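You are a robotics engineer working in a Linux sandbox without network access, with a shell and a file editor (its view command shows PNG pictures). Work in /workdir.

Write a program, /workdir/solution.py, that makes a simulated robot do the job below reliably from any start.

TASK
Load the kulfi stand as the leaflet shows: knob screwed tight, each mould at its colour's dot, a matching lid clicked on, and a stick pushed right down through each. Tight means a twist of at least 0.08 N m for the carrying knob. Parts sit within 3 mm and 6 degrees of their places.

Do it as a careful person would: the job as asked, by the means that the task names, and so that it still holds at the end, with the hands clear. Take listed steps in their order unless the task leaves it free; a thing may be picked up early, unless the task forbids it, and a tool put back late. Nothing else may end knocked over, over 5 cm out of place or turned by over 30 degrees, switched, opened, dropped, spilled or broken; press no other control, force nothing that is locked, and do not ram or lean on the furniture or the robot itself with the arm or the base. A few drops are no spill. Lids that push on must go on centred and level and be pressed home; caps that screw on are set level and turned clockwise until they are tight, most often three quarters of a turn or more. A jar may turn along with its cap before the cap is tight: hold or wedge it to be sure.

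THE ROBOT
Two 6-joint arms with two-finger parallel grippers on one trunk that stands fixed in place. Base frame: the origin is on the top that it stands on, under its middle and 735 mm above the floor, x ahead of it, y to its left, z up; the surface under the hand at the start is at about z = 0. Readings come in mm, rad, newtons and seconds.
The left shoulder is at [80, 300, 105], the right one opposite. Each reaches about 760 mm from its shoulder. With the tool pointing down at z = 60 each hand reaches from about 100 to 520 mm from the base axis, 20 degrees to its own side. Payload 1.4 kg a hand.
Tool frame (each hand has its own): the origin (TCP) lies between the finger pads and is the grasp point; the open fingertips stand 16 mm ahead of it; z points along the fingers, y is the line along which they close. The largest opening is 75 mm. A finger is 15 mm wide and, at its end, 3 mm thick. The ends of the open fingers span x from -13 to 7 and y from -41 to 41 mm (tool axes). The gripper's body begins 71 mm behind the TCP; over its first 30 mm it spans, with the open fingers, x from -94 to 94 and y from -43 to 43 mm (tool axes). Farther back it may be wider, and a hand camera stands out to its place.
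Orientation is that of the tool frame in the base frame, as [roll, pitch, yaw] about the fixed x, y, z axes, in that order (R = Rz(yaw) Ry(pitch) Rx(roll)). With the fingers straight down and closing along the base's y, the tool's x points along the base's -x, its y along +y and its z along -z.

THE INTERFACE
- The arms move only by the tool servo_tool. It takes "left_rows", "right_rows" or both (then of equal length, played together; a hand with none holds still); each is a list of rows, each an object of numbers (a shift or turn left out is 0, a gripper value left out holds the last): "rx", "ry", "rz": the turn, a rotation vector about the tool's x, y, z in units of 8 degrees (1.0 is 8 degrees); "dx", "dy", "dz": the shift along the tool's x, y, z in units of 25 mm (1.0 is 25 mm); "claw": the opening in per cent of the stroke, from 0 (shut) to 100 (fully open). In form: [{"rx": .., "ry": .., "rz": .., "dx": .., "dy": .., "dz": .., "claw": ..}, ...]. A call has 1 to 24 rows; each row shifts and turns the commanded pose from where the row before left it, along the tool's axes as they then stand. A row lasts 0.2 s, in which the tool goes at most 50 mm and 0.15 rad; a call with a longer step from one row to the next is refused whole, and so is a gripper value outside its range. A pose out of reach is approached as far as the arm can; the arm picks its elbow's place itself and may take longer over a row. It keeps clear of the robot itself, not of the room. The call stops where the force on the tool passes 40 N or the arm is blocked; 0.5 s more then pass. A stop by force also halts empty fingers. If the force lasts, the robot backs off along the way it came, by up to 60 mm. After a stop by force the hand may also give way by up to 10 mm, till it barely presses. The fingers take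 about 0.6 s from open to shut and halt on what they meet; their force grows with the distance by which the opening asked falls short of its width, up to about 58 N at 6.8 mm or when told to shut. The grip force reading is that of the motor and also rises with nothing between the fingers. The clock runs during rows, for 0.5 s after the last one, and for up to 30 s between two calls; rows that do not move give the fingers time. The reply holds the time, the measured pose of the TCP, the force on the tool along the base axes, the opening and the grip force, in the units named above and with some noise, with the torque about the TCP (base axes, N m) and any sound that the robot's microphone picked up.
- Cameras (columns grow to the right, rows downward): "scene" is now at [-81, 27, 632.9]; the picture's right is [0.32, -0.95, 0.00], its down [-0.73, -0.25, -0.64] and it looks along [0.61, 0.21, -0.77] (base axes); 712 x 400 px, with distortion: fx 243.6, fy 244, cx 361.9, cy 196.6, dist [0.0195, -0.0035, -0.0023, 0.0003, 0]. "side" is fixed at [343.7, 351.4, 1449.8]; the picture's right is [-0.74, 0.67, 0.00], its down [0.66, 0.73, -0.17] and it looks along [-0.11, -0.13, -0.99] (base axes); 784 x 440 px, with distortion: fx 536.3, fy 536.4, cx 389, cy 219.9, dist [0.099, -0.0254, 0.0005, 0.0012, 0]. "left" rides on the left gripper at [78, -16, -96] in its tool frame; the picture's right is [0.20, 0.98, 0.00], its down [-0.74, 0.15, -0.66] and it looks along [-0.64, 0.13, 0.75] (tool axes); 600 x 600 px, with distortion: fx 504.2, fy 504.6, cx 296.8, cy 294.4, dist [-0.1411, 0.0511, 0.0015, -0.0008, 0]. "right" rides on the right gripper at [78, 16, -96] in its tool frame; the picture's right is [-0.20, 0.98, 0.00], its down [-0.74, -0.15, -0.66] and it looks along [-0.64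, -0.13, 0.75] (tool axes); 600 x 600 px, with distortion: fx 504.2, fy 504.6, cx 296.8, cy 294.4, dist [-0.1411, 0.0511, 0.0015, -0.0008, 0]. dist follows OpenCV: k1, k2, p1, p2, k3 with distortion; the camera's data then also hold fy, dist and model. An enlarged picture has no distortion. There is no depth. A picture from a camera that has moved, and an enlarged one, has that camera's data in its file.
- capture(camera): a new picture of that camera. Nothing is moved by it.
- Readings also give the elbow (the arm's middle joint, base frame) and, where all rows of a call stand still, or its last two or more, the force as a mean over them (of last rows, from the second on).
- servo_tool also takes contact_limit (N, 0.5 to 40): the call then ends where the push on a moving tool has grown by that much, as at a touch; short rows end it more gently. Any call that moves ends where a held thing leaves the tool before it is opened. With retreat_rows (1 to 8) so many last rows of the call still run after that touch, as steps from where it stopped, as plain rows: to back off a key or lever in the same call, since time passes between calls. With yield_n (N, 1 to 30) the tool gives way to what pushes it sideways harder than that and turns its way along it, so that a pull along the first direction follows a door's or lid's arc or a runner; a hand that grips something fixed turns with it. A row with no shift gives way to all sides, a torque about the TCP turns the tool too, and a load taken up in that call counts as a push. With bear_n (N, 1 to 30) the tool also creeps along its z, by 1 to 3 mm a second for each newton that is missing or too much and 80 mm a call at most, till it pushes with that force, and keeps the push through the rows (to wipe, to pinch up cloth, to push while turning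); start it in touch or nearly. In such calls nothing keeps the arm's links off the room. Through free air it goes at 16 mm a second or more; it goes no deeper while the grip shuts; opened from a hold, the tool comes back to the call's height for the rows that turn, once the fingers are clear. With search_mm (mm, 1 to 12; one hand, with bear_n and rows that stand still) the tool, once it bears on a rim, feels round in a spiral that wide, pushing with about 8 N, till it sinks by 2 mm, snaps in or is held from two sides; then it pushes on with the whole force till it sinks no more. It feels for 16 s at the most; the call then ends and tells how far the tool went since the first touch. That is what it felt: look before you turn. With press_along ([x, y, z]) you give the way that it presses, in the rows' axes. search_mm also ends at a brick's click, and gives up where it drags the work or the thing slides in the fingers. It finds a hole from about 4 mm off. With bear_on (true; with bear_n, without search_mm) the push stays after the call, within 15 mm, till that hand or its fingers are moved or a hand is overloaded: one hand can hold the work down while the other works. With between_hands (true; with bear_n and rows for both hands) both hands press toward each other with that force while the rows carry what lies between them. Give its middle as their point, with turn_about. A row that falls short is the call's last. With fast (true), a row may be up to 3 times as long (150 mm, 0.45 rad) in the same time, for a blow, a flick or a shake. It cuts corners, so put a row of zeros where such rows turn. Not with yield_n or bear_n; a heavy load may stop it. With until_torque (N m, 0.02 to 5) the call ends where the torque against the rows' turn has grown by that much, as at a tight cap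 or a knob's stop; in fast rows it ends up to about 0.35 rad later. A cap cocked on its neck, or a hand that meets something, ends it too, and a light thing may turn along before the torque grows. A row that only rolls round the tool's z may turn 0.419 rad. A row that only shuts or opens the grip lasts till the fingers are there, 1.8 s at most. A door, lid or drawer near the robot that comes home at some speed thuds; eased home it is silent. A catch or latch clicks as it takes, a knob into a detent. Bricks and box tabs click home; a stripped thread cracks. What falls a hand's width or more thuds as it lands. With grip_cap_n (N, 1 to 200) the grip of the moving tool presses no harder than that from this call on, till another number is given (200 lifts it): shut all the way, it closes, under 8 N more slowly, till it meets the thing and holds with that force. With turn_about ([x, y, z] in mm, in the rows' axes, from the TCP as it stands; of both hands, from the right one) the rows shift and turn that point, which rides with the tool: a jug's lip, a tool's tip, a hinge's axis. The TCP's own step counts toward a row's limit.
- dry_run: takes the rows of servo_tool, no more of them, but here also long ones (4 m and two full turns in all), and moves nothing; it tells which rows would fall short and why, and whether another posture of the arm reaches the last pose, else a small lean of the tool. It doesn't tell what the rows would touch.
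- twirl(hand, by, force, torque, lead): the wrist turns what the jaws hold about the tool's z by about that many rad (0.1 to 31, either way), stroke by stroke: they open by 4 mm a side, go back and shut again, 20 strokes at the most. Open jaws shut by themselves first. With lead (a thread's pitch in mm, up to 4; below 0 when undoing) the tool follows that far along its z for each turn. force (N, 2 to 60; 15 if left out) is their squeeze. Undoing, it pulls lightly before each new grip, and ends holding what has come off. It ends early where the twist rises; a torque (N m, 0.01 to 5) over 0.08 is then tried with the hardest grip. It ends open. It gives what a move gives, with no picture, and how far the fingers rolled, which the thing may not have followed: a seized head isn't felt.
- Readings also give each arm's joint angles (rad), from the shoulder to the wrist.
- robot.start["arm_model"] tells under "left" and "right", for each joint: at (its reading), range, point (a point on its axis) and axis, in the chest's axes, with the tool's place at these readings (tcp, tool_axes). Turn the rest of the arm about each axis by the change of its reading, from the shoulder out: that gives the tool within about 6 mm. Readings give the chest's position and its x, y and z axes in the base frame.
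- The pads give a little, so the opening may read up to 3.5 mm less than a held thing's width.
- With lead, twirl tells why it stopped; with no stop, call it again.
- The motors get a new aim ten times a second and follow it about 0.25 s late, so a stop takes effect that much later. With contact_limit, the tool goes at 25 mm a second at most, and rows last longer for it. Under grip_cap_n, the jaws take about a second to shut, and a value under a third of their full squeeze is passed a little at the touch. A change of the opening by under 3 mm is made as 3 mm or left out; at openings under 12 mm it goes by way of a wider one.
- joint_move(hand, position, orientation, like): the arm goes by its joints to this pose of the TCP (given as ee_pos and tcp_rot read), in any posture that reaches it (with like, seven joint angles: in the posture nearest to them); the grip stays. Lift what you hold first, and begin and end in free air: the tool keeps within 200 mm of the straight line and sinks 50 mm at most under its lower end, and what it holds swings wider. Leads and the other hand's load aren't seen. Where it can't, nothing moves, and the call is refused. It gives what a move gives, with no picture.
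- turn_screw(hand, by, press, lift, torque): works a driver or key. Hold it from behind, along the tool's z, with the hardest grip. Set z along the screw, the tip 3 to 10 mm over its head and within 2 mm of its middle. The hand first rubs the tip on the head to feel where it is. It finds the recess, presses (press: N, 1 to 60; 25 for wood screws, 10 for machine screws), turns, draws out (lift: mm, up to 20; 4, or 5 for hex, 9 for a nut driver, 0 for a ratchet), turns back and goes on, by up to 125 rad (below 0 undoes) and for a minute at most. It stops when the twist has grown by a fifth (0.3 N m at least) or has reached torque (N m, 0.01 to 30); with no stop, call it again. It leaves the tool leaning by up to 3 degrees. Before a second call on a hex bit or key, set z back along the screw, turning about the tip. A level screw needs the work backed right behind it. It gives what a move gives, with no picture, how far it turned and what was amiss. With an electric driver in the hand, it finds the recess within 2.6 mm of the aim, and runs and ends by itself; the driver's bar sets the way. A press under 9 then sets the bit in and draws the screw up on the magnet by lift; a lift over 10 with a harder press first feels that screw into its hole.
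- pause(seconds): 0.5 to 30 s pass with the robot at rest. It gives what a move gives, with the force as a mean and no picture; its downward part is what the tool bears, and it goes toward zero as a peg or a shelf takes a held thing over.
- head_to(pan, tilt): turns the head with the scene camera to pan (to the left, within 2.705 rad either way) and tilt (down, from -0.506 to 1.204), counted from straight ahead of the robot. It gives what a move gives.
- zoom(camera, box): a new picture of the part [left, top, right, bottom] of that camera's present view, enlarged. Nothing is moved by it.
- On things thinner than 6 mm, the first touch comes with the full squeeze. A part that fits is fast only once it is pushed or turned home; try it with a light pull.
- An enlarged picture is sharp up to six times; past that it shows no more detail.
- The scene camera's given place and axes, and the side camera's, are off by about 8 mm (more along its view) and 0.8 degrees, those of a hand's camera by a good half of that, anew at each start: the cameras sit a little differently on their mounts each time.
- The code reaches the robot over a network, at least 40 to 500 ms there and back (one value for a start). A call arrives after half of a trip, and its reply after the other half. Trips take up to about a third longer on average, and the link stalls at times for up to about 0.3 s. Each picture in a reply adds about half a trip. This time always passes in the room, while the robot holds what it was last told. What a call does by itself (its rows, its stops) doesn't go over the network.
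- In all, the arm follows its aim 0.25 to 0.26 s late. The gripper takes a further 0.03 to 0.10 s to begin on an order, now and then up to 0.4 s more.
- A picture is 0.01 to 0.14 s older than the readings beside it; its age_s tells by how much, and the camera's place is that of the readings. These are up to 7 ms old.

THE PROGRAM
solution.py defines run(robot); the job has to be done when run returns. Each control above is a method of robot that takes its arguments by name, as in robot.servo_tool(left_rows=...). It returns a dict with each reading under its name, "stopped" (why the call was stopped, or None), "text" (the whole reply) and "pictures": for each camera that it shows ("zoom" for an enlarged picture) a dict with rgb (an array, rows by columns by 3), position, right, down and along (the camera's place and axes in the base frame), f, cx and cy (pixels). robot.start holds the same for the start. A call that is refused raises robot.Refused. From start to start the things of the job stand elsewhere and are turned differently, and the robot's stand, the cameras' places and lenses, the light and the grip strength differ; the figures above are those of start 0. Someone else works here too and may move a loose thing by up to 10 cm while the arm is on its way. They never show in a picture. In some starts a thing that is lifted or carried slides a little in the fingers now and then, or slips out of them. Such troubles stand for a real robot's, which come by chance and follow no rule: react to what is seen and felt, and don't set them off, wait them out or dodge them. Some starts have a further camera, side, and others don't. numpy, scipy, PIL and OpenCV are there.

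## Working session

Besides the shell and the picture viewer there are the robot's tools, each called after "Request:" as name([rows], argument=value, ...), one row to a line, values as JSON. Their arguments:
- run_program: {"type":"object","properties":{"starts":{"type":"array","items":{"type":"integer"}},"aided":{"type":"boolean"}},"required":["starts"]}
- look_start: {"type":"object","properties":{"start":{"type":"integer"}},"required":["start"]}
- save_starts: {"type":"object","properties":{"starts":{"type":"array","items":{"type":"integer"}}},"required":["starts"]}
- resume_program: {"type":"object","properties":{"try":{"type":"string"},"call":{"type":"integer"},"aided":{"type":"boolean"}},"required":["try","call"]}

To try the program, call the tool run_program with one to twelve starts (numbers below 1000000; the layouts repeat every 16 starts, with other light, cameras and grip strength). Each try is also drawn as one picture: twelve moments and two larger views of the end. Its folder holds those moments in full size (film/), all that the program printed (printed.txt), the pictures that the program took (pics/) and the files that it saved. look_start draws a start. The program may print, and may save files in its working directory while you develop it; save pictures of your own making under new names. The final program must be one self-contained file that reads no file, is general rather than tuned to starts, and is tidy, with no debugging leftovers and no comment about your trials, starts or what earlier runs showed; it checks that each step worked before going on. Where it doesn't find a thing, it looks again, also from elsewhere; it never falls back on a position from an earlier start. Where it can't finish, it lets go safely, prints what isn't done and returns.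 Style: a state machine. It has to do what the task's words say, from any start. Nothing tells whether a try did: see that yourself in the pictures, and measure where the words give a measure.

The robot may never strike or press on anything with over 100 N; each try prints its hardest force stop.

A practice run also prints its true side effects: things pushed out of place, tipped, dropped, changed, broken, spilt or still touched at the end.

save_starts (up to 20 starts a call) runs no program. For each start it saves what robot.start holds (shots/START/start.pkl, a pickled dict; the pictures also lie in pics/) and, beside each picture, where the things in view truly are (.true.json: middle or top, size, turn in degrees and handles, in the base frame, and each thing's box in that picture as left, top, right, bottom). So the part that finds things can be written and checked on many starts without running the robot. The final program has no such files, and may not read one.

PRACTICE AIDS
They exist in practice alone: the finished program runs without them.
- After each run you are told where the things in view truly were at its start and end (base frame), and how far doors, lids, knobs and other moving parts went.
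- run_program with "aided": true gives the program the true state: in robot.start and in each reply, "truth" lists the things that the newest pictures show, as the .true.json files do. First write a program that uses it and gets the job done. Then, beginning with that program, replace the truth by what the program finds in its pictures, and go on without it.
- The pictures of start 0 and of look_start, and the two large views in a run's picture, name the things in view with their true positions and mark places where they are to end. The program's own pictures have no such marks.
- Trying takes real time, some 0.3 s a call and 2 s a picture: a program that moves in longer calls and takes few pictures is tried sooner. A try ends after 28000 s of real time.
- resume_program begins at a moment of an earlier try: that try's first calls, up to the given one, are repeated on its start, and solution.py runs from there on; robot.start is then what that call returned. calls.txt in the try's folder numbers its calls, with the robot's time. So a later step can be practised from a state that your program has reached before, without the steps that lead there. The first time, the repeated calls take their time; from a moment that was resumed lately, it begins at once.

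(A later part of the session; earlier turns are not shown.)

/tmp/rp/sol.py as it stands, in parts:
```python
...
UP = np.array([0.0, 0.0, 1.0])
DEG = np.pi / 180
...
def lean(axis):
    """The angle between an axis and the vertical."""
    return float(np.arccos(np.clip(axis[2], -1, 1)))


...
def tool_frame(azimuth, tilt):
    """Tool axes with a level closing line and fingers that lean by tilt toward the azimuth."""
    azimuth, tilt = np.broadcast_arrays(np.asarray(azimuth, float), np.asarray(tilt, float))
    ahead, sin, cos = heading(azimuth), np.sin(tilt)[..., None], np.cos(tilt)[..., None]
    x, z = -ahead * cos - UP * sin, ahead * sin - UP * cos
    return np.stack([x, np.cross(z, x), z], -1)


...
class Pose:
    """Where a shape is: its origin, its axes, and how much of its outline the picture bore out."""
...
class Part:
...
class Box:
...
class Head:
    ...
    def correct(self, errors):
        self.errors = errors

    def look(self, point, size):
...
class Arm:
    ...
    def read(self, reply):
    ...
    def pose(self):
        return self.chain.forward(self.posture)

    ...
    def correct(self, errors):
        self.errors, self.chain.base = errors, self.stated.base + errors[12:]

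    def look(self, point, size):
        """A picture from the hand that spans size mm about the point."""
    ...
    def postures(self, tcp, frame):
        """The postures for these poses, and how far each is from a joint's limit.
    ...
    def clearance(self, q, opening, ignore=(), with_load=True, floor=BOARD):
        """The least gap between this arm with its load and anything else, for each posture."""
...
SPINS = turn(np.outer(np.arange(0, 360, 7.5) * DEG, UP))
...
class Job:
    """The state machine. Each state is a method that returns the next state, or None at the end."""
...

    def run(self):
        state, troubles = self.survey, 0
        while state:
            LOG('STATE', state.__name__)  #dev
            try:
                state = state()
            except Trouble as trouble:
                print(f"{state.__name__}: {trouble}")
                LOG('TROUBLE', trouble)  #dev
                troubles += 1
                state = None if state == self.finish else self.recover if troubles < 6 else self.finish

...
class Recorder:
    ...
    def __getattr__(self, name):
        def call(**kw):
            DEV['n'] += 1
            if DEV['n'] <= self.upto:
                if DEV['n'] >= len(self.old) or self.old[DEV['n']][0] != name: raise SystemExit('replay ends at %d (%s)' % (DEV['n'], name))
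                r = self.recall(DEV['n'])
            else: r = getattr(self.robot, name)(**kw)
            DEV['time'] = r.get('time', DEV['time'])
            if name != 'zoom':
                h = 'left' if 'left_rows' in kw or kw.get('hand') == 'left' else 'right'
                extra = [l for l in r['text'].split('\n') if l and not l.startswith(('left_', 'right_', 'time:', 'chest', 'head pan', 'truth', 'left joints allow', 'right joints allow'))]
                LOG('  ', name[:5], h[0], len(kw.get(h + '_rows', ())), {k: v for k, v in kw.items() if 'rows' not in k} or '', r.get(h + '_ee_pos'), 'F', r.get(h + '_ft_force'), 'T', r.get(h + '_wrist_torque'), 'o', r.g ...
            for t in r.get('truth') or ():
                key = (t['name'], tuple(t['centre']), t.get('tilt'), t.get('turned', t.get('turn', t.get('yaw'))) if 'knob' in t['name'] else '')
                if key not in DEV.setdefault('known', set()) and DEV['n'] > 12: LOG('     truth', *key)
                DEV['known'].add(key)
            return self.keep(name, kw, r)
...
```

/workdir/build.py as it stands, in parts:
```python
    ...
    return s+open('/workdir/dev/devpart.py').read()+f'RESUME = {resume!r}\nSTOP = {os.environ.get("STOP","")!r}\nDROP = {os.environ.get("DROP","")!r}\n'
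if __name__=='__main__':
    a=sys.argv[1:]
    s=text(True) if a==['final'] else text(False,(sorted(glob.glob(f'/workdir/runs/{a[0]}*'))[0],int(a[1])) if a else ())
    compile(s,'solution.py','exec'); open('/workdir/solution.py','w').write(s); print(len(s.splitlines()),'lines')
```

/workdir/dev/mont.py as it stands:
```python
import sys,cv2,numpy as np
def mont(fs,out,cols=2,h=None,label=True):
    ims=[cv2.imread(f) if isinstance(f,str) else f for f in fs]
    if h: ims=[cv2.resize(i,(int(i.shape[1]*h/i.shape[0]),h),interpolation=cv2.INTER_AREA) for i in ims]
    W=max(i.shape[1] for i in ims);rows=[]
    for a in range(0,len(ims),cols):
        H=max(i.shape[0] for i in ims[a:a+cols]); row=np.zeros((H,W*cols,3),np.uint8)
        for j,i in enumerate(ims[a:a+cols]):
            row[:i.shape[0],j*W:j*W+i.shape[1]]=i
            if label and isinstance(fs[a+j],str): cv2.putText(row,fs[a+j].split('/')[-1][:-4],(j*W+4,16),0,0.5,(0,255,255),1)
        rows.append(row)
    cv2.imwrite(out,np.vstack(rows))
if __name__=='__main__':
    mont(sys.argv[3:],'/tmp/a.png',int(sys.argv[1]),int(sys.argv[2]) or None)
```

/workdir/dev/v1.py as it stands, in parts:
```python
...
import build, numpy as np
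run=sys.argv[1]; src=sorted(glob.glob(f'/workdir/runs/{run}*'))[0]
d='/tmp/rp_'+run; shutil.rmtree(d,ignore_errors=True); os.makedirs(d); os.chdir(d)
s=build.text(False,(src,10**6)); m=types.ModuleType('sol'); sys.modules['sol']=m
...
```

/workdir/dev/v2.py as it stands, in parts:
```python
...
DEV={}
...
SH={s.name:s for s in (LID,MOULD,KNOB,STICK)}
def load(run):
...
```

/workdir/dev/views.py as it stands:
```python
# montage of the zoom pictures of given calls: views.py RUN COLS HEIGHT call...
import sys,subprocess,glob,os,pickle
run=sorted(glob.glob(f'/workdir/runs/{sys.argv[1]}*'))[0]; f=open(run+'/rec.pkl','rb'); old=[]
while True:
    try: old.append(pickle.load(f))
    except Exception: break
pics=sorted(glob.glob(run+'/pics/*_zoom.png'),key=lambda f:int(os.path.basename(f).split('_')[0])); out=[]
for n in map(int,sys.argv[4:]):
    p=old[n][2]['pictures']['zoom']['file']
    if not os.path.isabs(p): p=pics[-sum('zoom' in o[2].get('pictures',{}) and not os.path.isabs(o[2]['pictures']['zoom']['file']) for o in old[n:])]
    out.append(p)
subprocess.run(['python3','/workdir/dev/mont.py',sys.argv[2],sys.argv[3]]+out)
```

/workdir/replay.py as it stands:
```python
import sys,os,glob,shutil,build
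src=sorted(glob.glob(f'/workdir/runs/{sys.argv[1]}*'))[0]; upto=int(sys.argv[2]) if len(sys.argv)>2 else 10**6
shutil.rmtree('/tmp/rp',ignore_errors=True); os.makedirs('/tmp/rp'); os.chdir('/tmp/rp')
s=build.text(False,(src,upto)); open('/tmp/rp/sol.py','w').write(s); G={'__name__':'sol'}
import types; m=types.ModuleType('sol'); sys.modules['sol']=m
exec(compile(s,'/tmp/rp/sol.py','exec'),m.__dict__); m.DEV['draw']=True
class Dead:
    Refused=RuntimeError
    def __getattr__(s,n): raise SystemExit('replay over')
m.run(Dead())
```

Request:
run_program(starts=[2,9], aided=true)

```text
start 2: the program ran to its end; ended at 470 s after 273 calls; force stops 0; side effects: none; picture: runs/018_start2/film.png
truly, at the start (base frame, mm): pista kulfi mould middle [262.0, 442.0, 57.0], turned -90.0 degrees; bamboo stick middle [208.0, -335.0, 70.0], turned -90.0 degrees; mango kulfi mould middle [188.0, 361.0, 57.0], turned -90.0 degrees; bamboo stick middle [278.0, -335.0, 70.0], turned -90.0 degrees; rose kulfi mould middle [337.0, 442.0, 57.0], turned -90.0 degrees; bamboo stick middle [348.0, -335.0, 70.0], turned -90.0 degrees; pista kulfi mould middle [338.0, 362.0, 57.0], turned -90.0 degrees; bamboo stick middle [228.0, -385.0, 70.0], turned -90.0 degrees; mango kulfi mould middle [187.0, 441.0, 57.0], turned -90.0 degrees; bamboo stick middle [298.0, -385.0, 70.0], turned -90.0 degrees; rose kulfi mould middle [263.0, 362.0, 57.0], turned -90.0 degrees; bamboo stick middle [368.0, -385.0, 70.0], turned -90.0 degrees; carrying knob middle [373.0, -70.0, 29.0], turned -90.0 degrees; mould lid middle [264.0, 187.0, 21.0], turned -90.0 degrees; mould lid middle [342.0, 272.0, 21.0], turned -90.0 degrees; mould lid middle [184.0, 271.0, 21.0], turned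 -90.0 degrees
truly, at the end (base frame, mm): pista kulfi mould middle [262.0, 442.0, 57.0], turned -90.0 degrees; bamboo stick middle [208.0, -335.0, 70.0], turned -90.0 degrees; mango kulfi mould middle [188.0, 361.0, 57.0], turned -90.0 degrees; bamboo stick middle [278.0, -335.0, 70.0], turned -90.0 degrees; rose kulfi mould middle [337.0, 442.0, 57.0], turned -90.0 degrees; bamboo stick middle [348.0, -335.0, 70.0], turned -90.0 degrees; pista kulfi mould middle [338.0, 362.0, 57.0], turned -90.0 degrees; bamboo stick middle [228.0, -385.0, 70.0], turned -90.0 degrees; mango kulfi mould middle [187.0, 441.0, 57.0], turned -90.0 degrees; bamboo stick middle [298.0, -385.0, 70.0], turned -90.0 degrees; rose kulfi mould middle [263.0, 362.0, 57.0], turned -90.0 degrees; bamboo stick middle [368.0, -385.0, 70.0], turned -90.0 degrees; carrying knob middle [283.0, -189.0, 147.0], turned -114.0 degrees; mould lid middle [264.0, 187.0, 21.0], turned -90.0 degrees; mould lid middle [342.0, 272.0, 21.0], turned -90.0 degrees; mould lid middle [184.0, 271.0, 21.0], turned -90.0 degrees
verify: the stand is not as it was
check: the stand is not as it was
check: the stand is not as it was
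check: the stand is not as it was
check: the stand is not as it was
check: the stand is not as it was
check: the stand is not as it was
check: the stand is not as it was
check: the stand is not as it was
check: the stand is not as it was
check: the stand is not as it was
check: the stand is not as it was
check: the stand is not as it was
check: the stand is not as it was
check: the stand is not as it was
check: the stand is not as it was
Not done: 1 x knob, 6 x mould, 6 x lid, 6 x stick.

start 9: the program ran to its end; ended at 967 s after 522 calls; force stops 0; side effects: none; picture: runs/018_start9/film.png
truly, at the start (base frame, mm): pista kulfi mould middle [288.0, 455.0, 57.0], turned -90.0 degrees; bamboo stick middle [208.0, -335.0, 70.0], turned -90.0 degrees; mango kulfi mould middle [213.0, 375.0, 57.0], turned -90.0 degrees; bamboo stick middle [278.0, -335.0, 70.0], turned -90.0 degrees; rose kulfi mould middle [363.0, 455.0, 57.0], turned -90.0 degrees; bamboo stick middle [348.0, -335.0, 70.0], turned -90.0 degrees; pista kulfi mould middle [363.0, 375.0, 57.0], turned -90.0 degrees; bamboo stick middle [228.0, -385.0, 70.0], turned -90.0 degrees; mango kulfi mould middle [127.0, 433.0, 16.0], turned 115.0 degrees; bamboo stick middle [298.0, -385.0, 70.0], turned -90.0 degrees; rose kulfi mould middle [288.0, 375.0, 57.0], turned -90.0 degrees; bamboo stick middle [368.0, -385.0, 70.0], turned -90.0 degrees; carrying knob middle [373.0, -70.0, 29.0], turned -90.0 degrees; mould lid middle [288.0, 200.0, 21.0], turned -90.0 degrees; mould lid middle [363.0, 307.0, 21.0], turned 80.0 degrees; mould lid middle [209.0, 285.0, 21.0], turned -90.0 degrees
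truly, at the end (base frame, mm): pista kulfi mould middle [283.0, -255.0, 63.0], turned 166.0 degrees; bamboo stick middle [208.0, -335.0, 70.0], turned -90.0 degrees; mango kulfi mould middle [340.0, -224.0, 63.0], turned 34.0 degrees; bamboo stick middle [278.0, -335.0, 70.0], turned -90.0 degrees; rose kulfi mould middle [363.0, 455.0, 57.0], turned -90.0 degrees; bamboo stick middle [348.0, -335.0, 70.0], turned -90.0 degrees; pista kulfi mould middle [283.0, -124.0, 63.0], turned -173.0 degrees; bamboo stick middle [228.0, -385.0, 70.0], turned -90.0 degrees; mango kulfi mould middle [127.0, 433.0, 16.0], turned 115.0 degrees; bamboo stick middle [298.0, -385.0, 70.0], turned -90.0 degrees; rose kulfi mould middle [339.0, -158.0, 63.0], turned 127.0 degrees; bamboo stick middle [368.0, -385.0, 70.0], turned -90.0 degrees; carrying knob middle [283.0, -190.0, 147.0], turned -106.0 degrees; mould lid middle [288.0, 200.0, 21.0], turned -90.0 degrees; mould lid middle [363.0, 307.0, 21.0], turned 80.0 degrees; mould lid middle [209.0, 285.0, 21.0], turned -90.0 degrees
fetch: the left hand cannot get at the orange mould
fetch: the left hand cannot get at the orange mould
fetch: the left hand cannot get at the orange mould
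fetch: the left hand cannot get at the orange mould
fetch: the left hand cannot get at the orange mould
fetch: the left hand cannot get at the orange mould
fetch: the left hand cannot get at the orange mould
fetch: the left hand cannot get at the orange mould
fetch: the left hand cannot get at the orange mould
fetch: the left hand cannot get at the orange mould
fetch: the left hand cannot get at the orange mould
fetch: the left hand cannot get at the orange mould
fetch: the left hand cannot get at the orange mould
fetch: the left hand cannot get at the orange mould
fetch: the left hand cannot get at the orange mould
fetch: the left hand cannot get at the orange mould
Not done: 2 x mould, 6 x lid, 6 x stick.
```

```bash
cd /workdir && grep -E "see register|STATE verify" runs/018_start2/log.txt | head -12; grep -B12 -m1 "TROUBLE" runs/018_start2/log.txt | grep -v truth | cut -c1-200; grep -E "see register" runs/018_start9/log.txt | awk '{printf "%s:%s ",$1,$5}'; grep -E "part (orange|pink|green)|seated" runs/018_start9/log.txt | tail -18 | cut -c1-150
```

```text
89|122 see register sup 0.82 [-0.69 -0.9  -0.23] lean 0.01 d [-0.72 -0.98 -0.26]
91|123 see register sup 0.81 [ 0.42 -0.21 -0.05] lean 0.0 d [ 0.39 -0.27 -0.07]
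210|388 STATE verify
211|388 see register sup 0.29 [-2.35  1.45 -0.14] lean 0.0 d [-2.44  1.31 -0.15]
216|395 see register sup 0.28 [1.41 1.93 0.09] lean 0.01 d [1.37 1.85 0.06]
220|400 see register sup 0.27 [-0.76  2.44  0.97] lean 0.01 d [-0.82  2.36  0.99]
224|406 see register sup 0.29 [ 1.5   1.44 -0.25] lean 0.01 d [ 1.45  1.34 -0.28]
228|411 see register sup 0.29 [1.27 1.83 0.12] lean 0.01 d [1.18 1.68 0.09]
232|416 see register sup 0.24 [0.23 2.14 0.24] lean 0.01 d [0.19 2.09 0.25]
236|421 see register sup 0.3 [0.86 1.23 0.09] lean 0.01 d [0.79 1.11 0.09]
240|426 see register sup 0.28 [1.31 1.36 0.1 ] lean 0.01 d [1.25 1.25 0.07]
244|431 see register sup 0.28 [-0.1   1.77  0.88] lean 0.01 d [-0.13  1.75  0.9 ]
206|378    servo r 24 {'until_torque': 0.2} [285.7, -190.8, 150.4] F [2.1, 0.3, 0.7] T [0.01, 0.16, 0.07] o 28.6 30.7  
207|384    servo r 24 {'until_torque': 0.2} [284.9, -190.9, 149.7] F [0.6, -0.8, -0.4] T [0.03, -0.06, -0.07] o 28.6 30.3 stopped in row 13 (right hand): the torque grew by the amount asked; t stopped
207|384 stroke 97.41 164.93
208|386    servo r 24 {'until_torque': 0.2} [284.6, -191.0, 149.8] F [-1.3, -0.7, 0.3] T [-0.07, -0.01, -0.03] o 28.6 30.8 stopped in row 3 (right hand): the torque grew by the amount asked; th stoppe
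208|386 stroke 1.32 79.88
209|386    servo r 1  [284.8, -190.9, 149.7] F [2.0, 1.3, 1.0] T [-0.01, 0.0, -0.01] o 40.5 0.0  
210|388    servo r 5 {'contact_limit': 22} [284.1, -191.3, 169.5] F [-0.5, 0.4, -1.1] T [0.04, -0.06, -0.01] o 40.5 0.0  
210|388 STATE verify
211|388 see register sup 0.29 [-2.35  1.45 -0.14] lean 0.0 d [-2.44  1.31 -0.15]
211|388 TROUBLE the stand is not as it was
99|172:0.84 101|174:0.86 103|176:0.85 105|177:0.85 107|178:0.85 109|180:0.85 226|461:0.86 261|520:0.45 263|522:0.47 269|531:0.56 302|590:0.61 304|592:0.63 312|603:0.56 346|661:0.54 348|662:0.53 350|664:0.55 357|674:0.53 391|736:0.66 393|738:0.66 401|749:0.64 405|757:0.66 407|759:0.67 409|762:0.67 413|771:0.64 415|773:0.67 417|776:0.68 421|785:0.67 423|788:0.67 425|790:0.67 429|799:0.67 431|802:0.67 433|805:0.68 437|813:0.67 439|816:0.68 441|819:0.67 445|828:0.66 447|831:0.68 449|833:0.68 453|842:0.65 455|845:0.67 457|847:0.69 461|856:0.67 463|859:0.67 465|862:0.67 469|871:0.65 471|873:0.67 473|876:0.68 477|885:0.66 479|888:0.68 481|890:0.67 485|899:0.67 487|902:0.68 489|905:0.67 493|913:0.66 495|916:0.68 497|919:0.67 501|928:0.67 503|930:0.69 505|933:0.67 509|942:0.68 511|945:0.68 513|947:0.68 517|956:0.67 519|959:0.68 521|961:0.67 75|119 part orange lid [159.36 212.76  20.22] lean 22.44 err None
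86|148 part green lid [363.46 200.46  19.94] lean 0.0 err None
86|148 part green lid [284.15 199.86  21.  ] lean 0.0 err [-3.85 -0.14  0.  ]
86|148 part orange lid [358.94 307.16  20.66] lean 0.0 err [-4.06  0.16 -0.34]
86|148 part pink lid [284.04 285.03  21.48] lean 0.0 err None
86|148 part pink lid [204.63 285.21  20.97] lean 0.0 err [-4.37  0.21 -0.03]
86|148 part green mould [360.19 375.66  55.93] lean 0.0 err [-2.81  0.66 -1.07]
86|148 part pink mould [284.94 374.76  57.18] lean 0.0 err [-3.06 -0.24  0.18]
86|148 part orange mould [209.25 376.    57.15] lean 0.0 err [-3.75  1.    0.15]
86|148 part green mould [284.66 455.16  57.21] lean 0.0 err [-3.34  0.16  0.21]
86|148 part pink mould [359.61 455.49  56.17] lean 0.0 err [-3.39  0.49 -0.83]
86|148 part orange lid [159.36 212.76  20.22] lean 22.44 err None
86|148 part orange mould [122.09 433.57  19.58] lean 82.03 err [-4.91  0.57  3.58]
226|461 seated knob True (0.7770536962393825, -0.2211822888333259, 0.006914034782642295)
269|531 seated pink mould True (1.2553874628926363, -0.8091435757499141, 0.014076793600939956)
312|603 seated orange mould True (1.8197120012196373, -0.25958718577078344, 0.016217270021726987)
357|674 seated green mould True (0.6150845138255099, -0.774321070723758, 0.012388199123871622)
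401|749 seated green mould True (1.6277962815890985, -0.14856708685144326, 0.018442168580468987)
```

```bash
cd /workdir && python3 replay.py 018_start2 217 >/dev/null 2>&1; ls /tmp/rp/fits | tail -4; python3 dev/mont.py 3 500 /tmp/rp/fits/0091*.jpg /tmp/rp/fits/0211*.jpg /tmp/rp/fits/0216*.jpg; grep -E "truth" runs/018_start2/log.txt | grep -v "mould\|stick" | tail -12; grep -E "stroke|until_torque" runs/018_start2/log.txt | tail -12 | cut -c1-220
```

```text
0203_176.jpg
0211_177.jpg
0214_178.jpg
0216_179.jpg
186|325      truth carrying knob (283.0, -190.0, 148.0) 0 -45.0
187|332      truth carrying knob (283.0, -189.0, 148.0) 0 -110.0
188|337      truth carrying knob (283.0, -189.0, 148.0) 0 -178.0
189|340      truth carrying knob (283.0, -189.0, 148.0) 0 150.0
190|341      truth carrying knob (283.0, -189.0, 148.0) 0 149.0
198|357      truth carrying knob (283.0, -189.0, 148.0) 0 82.0
199|362      truth carrying knob (283.0, -189.0, 147.0) 0 14.0
200|365      truth carrying knob (283.0, -189.0, 147.0) 0 -17.0
205|373      truth carrying knob (283.0, -189.0, 147.0) 0 -16.0
206|378      truth carrying knob (283.0, -189.0, 147.0) 0 -82.0
207|384      truth carrying knob (283.0, -189.0, 147.0) 0 -113.0
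208|386      truth carrying knob (283.0, -189.0, 147.0) 0 -114.0
188|337    servo r 24 {'until_torque': 0.2} [284.7, -191.8, 149.7] F [5.2, 0.8, 1.1] T [0.41, -0.25, 0.12] o 28.4 30.8  
189|340    servo r 12 {'until_torque': 0.2} [284.2, -191.9, 149.0] F [1.8, 0.0, -0.1] T [0.03, 0.02, 0.05] o 28.3 30.5  
189|340 stroke 165.39 166.27
198|357    servo r 24 {'until_torque': 0.2} [284.6, -191.4, 149.7] F [-0.5, -0.6, 0.8] T [-0.06, 0.05, 0.17] o 27.7 29.7  
199|362    servo r 24 {'until_torque': 0.2} [284.0, -191.1, 148.5] F [2.3, 2.0, 1.2] T [-0.08, 0.13, 0.13] o 27.7 30.4  
200|365    servo r 11 {'until_torque': 0.2} [283.6, -190.6, 148.0] F [-2.6, -1.7, 0.0] T [-0.11, -0.06, 0.15] o 27.7 29.8  
200|365 stroke 165.32 165.71
206|378    servo r 24 {'until_torque': 0.2} [285.7, -190.8, 150.4] F [2.1, 0.3, 0.7] T [0.01, 0.16, 0.07] o 28.6 30.7  
207|384    servo r 24 {'until_torque': 0.2} [284.9, -190.9, 149.7] F [0.6, -0.8, -0.4] T [0.03, -0.06, -0.07] o 28.6 30.3 stopped in row 13 (right hand): the torque grew by the amount asked; t stopped in row 13 (right ha
207|384 stroke 97.41 164.93
208|386    servo r 24 {'until_torque': 0.2} [284.6, -191.0, 149.8] F [-1.3, -0.7, 0.3] T [-0.07, -0.01, -0.03] o 28.6 30.8 stopped in row 3 (right hand): the torque grew by the amount asked; th stopped in row 3 (right ha
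208|386 stroke 1.32 79.88
```

View /tmp/a.png

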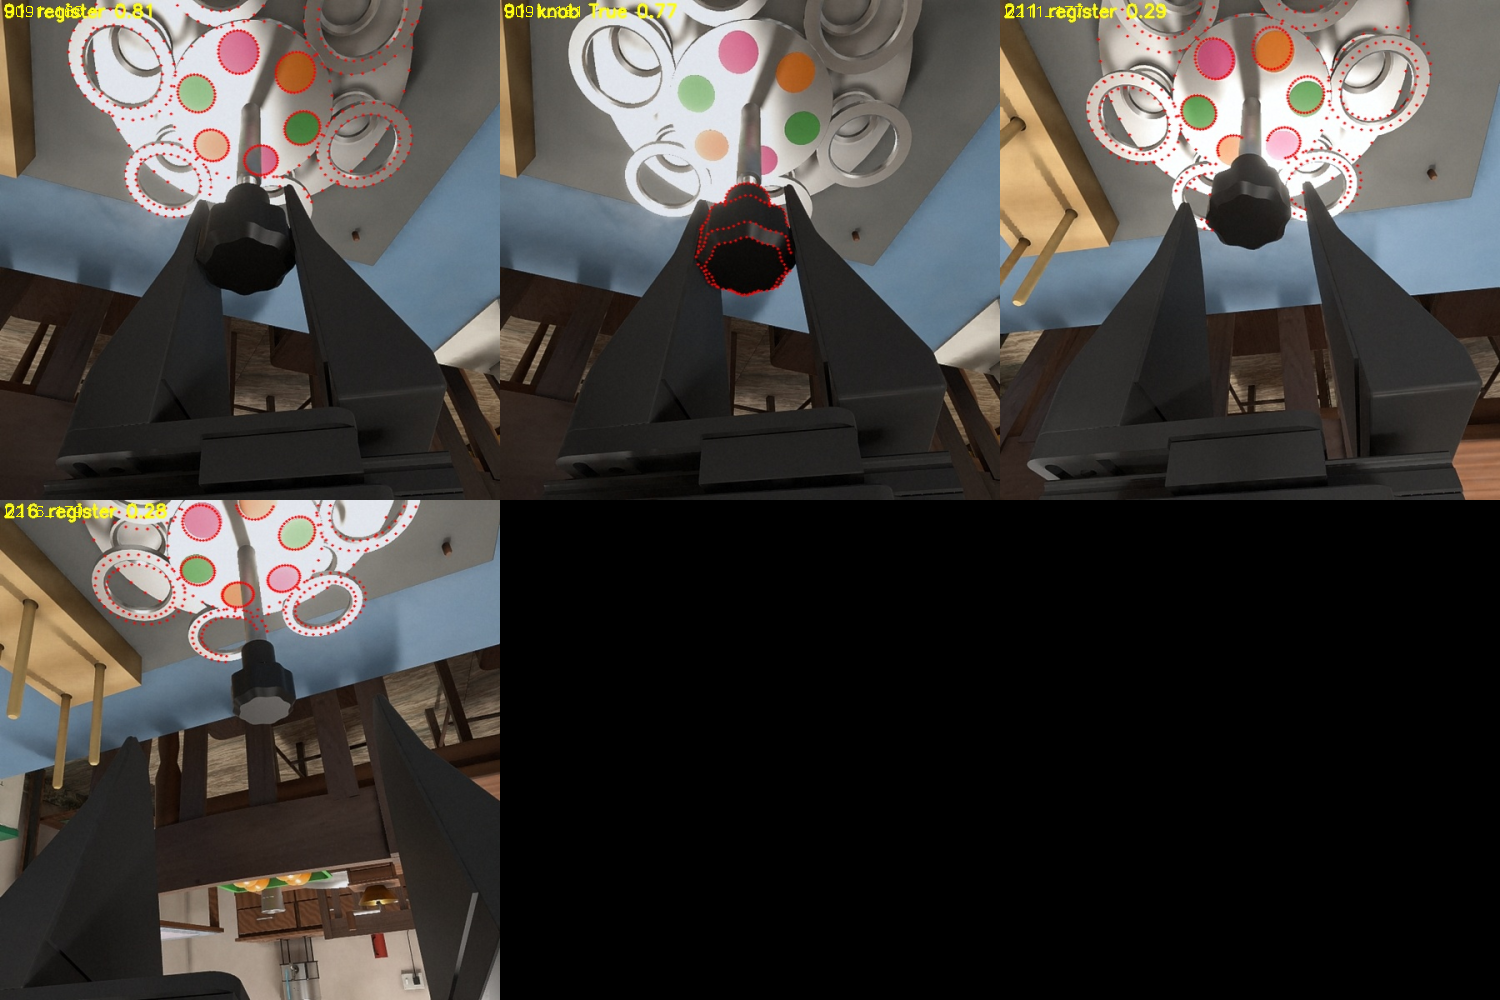

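```bash
cd /workdir && cat > dev/at.py <<'EOF'
# at(run, call): replay a run with its own solution.py up to a call; returns the job rebuilt with the current src
import sys,os,glob,types,pickle,shutil,re
def snapshot(run,call):
    out=f'/workdir/cache/{run}_{call}.pkl'
    if os.path.exists(out): return out
    src=sorted(glob.glob(f'/workdir/runs/{run}*'))[0]
    d='/tmp/rp_'+run; shutil.rmtree(d,ignore_errors=True); os.makedirs(d); cwd=os.getcwd(); os.chdir(d)
    s=open(src+'/solution.py').read(); s=re.sub(r'\nRESUME = .*',f'\nRESUME = ({src!r}, {10**6})',s)
    s=s.replace("    def run(self):\n","    def run(self):\n        DEV['job']=self\n").replace("            DEV['n'] += 1\n",f"            DEV['n'] += 1\n            if DEV['n'] > {call}: raise SystemExit\n")
    m=types.ModuleType('sol'); sys.modules['sol']=m; exec(compile(s,'sol.py','exec'),m.__dict__)
    class Dead: Refused=RuntimeError
    try: m.run(Dead())
    except SystemExit: pass
    os.chdir(cwd); job=m.DEV['job']; room=job.room; P=lambda p:(p.origin,p.frame)
    D=dict(stand=P(room.stand),parts=[(p.shape.name,p.colour,P(p.pose),p.ring,p.done,p.lost) for p in room.parts],holders=[(b.low,b.high) for b in room.holders],leaflet=room.leaflet,basket=room.basket,bare=room.bare,
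        arms=[(a.errors,a.reading,a.opening,room.parts.index(a.load) if a.load else None,a.hold and P(a.hold)) for a in job.arms],head=(job.eyes.head.errors,job.eyes.head.stated),start=job.robot.start)
    pickle.dump(D,open(out,'wb')); return out
if __name__=='__main__': print(snapshot(sys.argv[1],int(sys.argv[2])))
EOF
cat > dev/w0.py <<'EOF'
exec(open('/workdir/dev/v2.py').read())
import subprocess
def at(run,call):
    f=f'/workdir/cache/{run}_{call}.pkl'
    if not os.path.exists(f): subprocess.run(['python3','/workdir/dev/at.py',run,str(call)])
    D=pickle.load(open(f,'rb'))
    class R: Refused=RuntimeError
    rb=R(); rb.start=D['start']; job=Job(rb); room=job.room; room.stand=Pose(*D['stand'])
    room.parts=[Part(SH[n],c,Pose(*p),r,d,l) for n,c,p,r,d,l in D['parts']]
    room.holders=[Box(*b) for b in D['holders']]; room.leaflet,room.basket,room.bare=D['leaflet'],D['basket'],D['bare']
    for a,(e,q,o,l,h) in zip(job.arms,D['arms']):
        a.correct(e); a.reading,a.opening=q,o; a.load=None if l is None else room.parts[l]; a.hold=h and Pose(*h)
    job.eyes.head.errors,job.eyes.head.stated=D['head']
    return job
def recview(job,run,call):
    """The view that call made, with the job's present calibration."""
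    src=sorted(glob.glob(f'/workdir/runs/{run}*'))[0]; f=open(src+'/rec.pkl','rb'); old=[]
    while True:
        try: old.append(pickle.load(f))
        except Exception: break
    name,kw,r=old[call]; p=dict(r['pictures']['zoom'])
    if not os.path.isabs(p['file']):
        pics=sorted(glob.glob(src+'/pics/*_zoom.png'),key=lambda f:int(os.path.basename(f).split('_')[0]))
        p['file']=pics[-sum('zoom' in o[2].get('pictures',{}) and not os.path.isabs(o[2]['pictures']['zoom']['file']) for o in old[call:])]
    p['rgb']=cv2.imread(p['file'])[...,::-1].copy(); job.robot.zoom=lambda **k:dict(pictures=dict(zoom=p))
    cam={'scene':job.eyes.head,'left':job.left,'right':job.right}[kw['camera']]
    return cam.look(np.array([200.,0,0]),100)
EOF
cat > dev/w1.py <<'EOF'
exec(open('/workdir/dev/w0.py').read())
job=at('018_start9',402); room=job.room; arm=job.left
part=[p for p in room.parts if lean(p.pose.axis)>1][0]; pose=part.pose; print(pose.origin,pose.axis,pose.at(81),arm.chain.base,[ (b.low,b.high) for b in room.holders])
for h in (81,65,50):
  for tilt in (-45,-60,-75,-90,-105,45,60,75,90,105):
    axes=tool_frame(0,tilt*DEG).T; frames=pose.frame@SPINS@axes.T; ok=np.argsort(np.abs(frames[:,2,1])+(frames[:,2,2]>0))[:1]; frames=frames[ok]; tcp=pose.at(h)-frames@np.zeros(3)
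    o=''
    for r in (0,12,26,40):
        q,s=arm.postures(tcp+UP*r,frames); o+=' | %.2f %.1f'%(s[0],arm.clearance(q,58,[part],False,0.)[0])
    print(h,tilt,frames[0,:,2],(q[0]/DEG).round(),o)
EOF
python3 dev/w1.py; grep -h "stroke" runs/01[5-8]*/log.txt | awk '$3<$4-8' | tr '\n' ';'; python3 dev/views.py 018_start9 3 420 $(grep -E "see discover orange mould" runs/018_start9/log.txt | head -1 | cut -d'|' -f1)
```

```text
fetch: the left hand cannot get at the orange mould
/workdir/cache/018_start9_402.pkl
[162.51 452.35  13.34] [-0.9  -0.42  0.14] [ 89.76 418.54  24.57] [ 60.07 299.99   0.24] [(array([171.25, 334.76,   0.  ]), array([398.19, 495.49,  42.  ])), (array([ 159.33, -415.07,    0.  ]), array([ 406.39, -312.61,   42.  ]))]
81 -45 [ 0.54  0.27 -0.8 ] [108. -45.  58. -19. -37. -81.]  | 0.31 -12.1 | 0.36 -14.6 | 0.38 -16.1 | 0.32 -16.4
81 -60 [ 0.33  0.17 -0.93] [ 84. -43.  55. -24. -18. -57.]  | 0.36 -6.0 | 0.41 -8.6 | 0.46 -10.4 | 0.41 -8.1
81 -75 [ 0.1   0.07 -0.99] [ 67. -33.  51. -24.  -4. -42.]  | 0.44 3.1 | 0.48 1.6 | 0.47 1.3 | 0.41 4.0
81 -90 [-0.13 -0.04 -0.99] [ 57. -19.  46. -21.   5. -32.]  | 0.54 4.4 | 0.48 10.8 | 0.42 14.1 | 0.36 12.4
81 -105 [-0.36 -0.15 -0.92] [ 52.  -5.  42. -16.  11. -25.]  | 0.46 -2.9 | 0.41 4.5 | 0.34 4.8 | 0.28 5.4
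81 45 [ 0.54  0.27 -0.8 ] [147. -25.  63. -17. -31.  51.]  | 0.00 -16.1 | 0.00 -14.8 | 0.00 -16.0 | 0.00 -22.2
81 60 [ 0.33  0.17 -0.93] [131. -39.  61. -16. -21.  73.]  | 0.27 -14.1 | 0.29 -19.0 | 0.29 -27.6 | 0.27 -33.8
81 75 [ 0.1   0.07 -0.99] [107. -44.  57. -15.  -7.  98.]  | 0.32 -21.2 | 0.37 -29.8 | 0.32 -35.7 | 0.26 -33.3
81 90 [-0.13 -0.04 -0.99] [ 83. -37.  52. -12.   7. 122.]  | -inf -32.1 | -inf -34.3 | -inf -29.4 | -inf -22.9
81 105 [-0.36 -0.15 -0.92] [ 67. -25.  48.  -6.  16. 140.]  | -inf -24.8 | -inf -21.4 | -inf -14.2 | -inf -8.5
65 -45 [ 0.54  0.27 -0.8 ] [ 98. -47.  59. -25. -35. -70.]  | 0.29 -3.5 | 0.33 -6.1 | 0.39 -5.9 | 0.43 -5.1
65 -60 [ 0.33  0.17 -0.93] [ 77. -42.  55. -28. -17. -50.]  | 0.36 3.9 | 0.40 2.0 | 0.46 2.3 | 0.48 4.0
65 -75 [ 0.1   0.07 -0.99] [ 63. -30.  50. -26.  -3. -38.]  | 0.46 -2.1 | 0.50 0.8 | 0.51 6.5 | 0.45 14.1
65 -90 [-0.13 -0.04 -0.99] [ 55. -16.  44. -22.   5. -30.]  | 0.57 3.2 | 0.51 8.6 | 0.44 9.1 | 0.38 9.1
65 -105 [-0.36 -0.15 -0.92] [ 50.  -1.  39. -17.  10. -23.]  | 0.47 -9.9 | 0.41 1.9 | 0.35 4.3 | 0.29 4.3
65 45 [ 0.54  0.27 -0.8 ] [139. -29.  65. -19. -34.  60.]  | 0.13 -14.5 | 0.13 -15.9 | 0.13 -14.1 | 0.13 -17.3
65 60 [ 0.33  0.17 -0.93] [121. -42.  62. -19. -22.  83.]  | 0.24 -15.0 | 0.29 -16.4 | 0.34 -22.1 | 0.32 -31.9
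65 75 [ 0.1   0.07 -0.99] [ 98. -43.  57. -18.  -6. 107.]  | 0.22 -18.8 | 0.22 -27.8 | 0.22 -34.5 | 0.22 -33.5
65 90 [-0.13 -0.04 -0.99] [ 77. -35.  52. -13.   7. 128.]  | -inf -25.4 | -inf -28.0 | -inf -25.0 | -inf -17.0
65 105 [-0.36 -0.15 -0.92] [ 63. -21.  46.  -7.  15. 144.]  | -inf -13.8 | -inf -11.7 | -inf -5.8 | -inf 1.7
50 -45 [ 0.54  0.27 -0.8 ] [ 90. -47.  60. -31. -33. -60.]  | 0.27 6.3 | 0.32 3.7 | 0.37 2.5 | 0.43 -1.4
50 -60 [ 0.33  0.17 -0.93] [ 72. -39.  55. -32. -15. -45.]  | 0.36 -0.3 | 0.41 -2.7 | 0.46 -2.8 | 0.52 -0.0
50 -75 [ 0.1   0.07 -0.99] [ 60. -27.  49. -29.  -3. -35.]  | 0.48 -4.3 | 0.52 -1.7 | 0.55 3.8 | 0.49 11.3
50 -90 [-0.13 -0.04 -0.99] [ 53. -12.  42. -24.   5. -28.]  | 0.59 -4.9 | 0.53 2.8 | 0.46 2.8 | 0.40 3.6
50 -105 [-0.36 -0.15 -0.92] [ 48.   2.  36. -17.  10. -21.]  | 0.47 -12.2 | 0.41 -5.5 | 0.35 -2.0 | 0.29 -2.0
50 45 [ 0.54  0.27 -0.8 ] [131. -33.  67. -23. -36.  69.]  | 0.17 -11.6 | 0.21 -14.2 | 0.25 -13.1 | 0.27 -14.3
50 60 [ 0.33  0.17 -0.93] [112. -43.  63. -22. -22.  93.]  | 0.23 -12.4 | 0.27 -13.6 | 0.32 -18.7 | 0.37 -26.7
50 75 [ 0.1   0.07 -0.99] [ 90. -42.  57. -20.  -6. 115.]  | 0.08 -17.4 | 0.08 -21.0 | 0.08 -27.2 | 0.08 -27.4
50 90 [-0.13 -0.04 -0.99] [ 71. -32.  51. -15.   7. 134.]  | -inf -15.3 | -inf -17.9 | -inf -16.3 | -inf -10.4
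50 105 [-0.36 -0.15 -0.92] [ 60. -18.  45.  -8.  14. 148.]  | -inf -1.5 | -inf -0.4 | -inf 4.0 | -inf 7.6
216|381 stroke 58.89 155.66;217|382 stroke 0.4 103.35;221|482 stroke 57.73 155.94;222|484 stroke 1.74 104.58;204|370 stroke 90.69 165.39;205|371 stroke 0.78 86.18;207|384 stroke 97.41 164.93;208|386 stroke 1.32 79.88;222|456 stroke 92.85 165.17;223|458 stroke 1.38 83.96;
```

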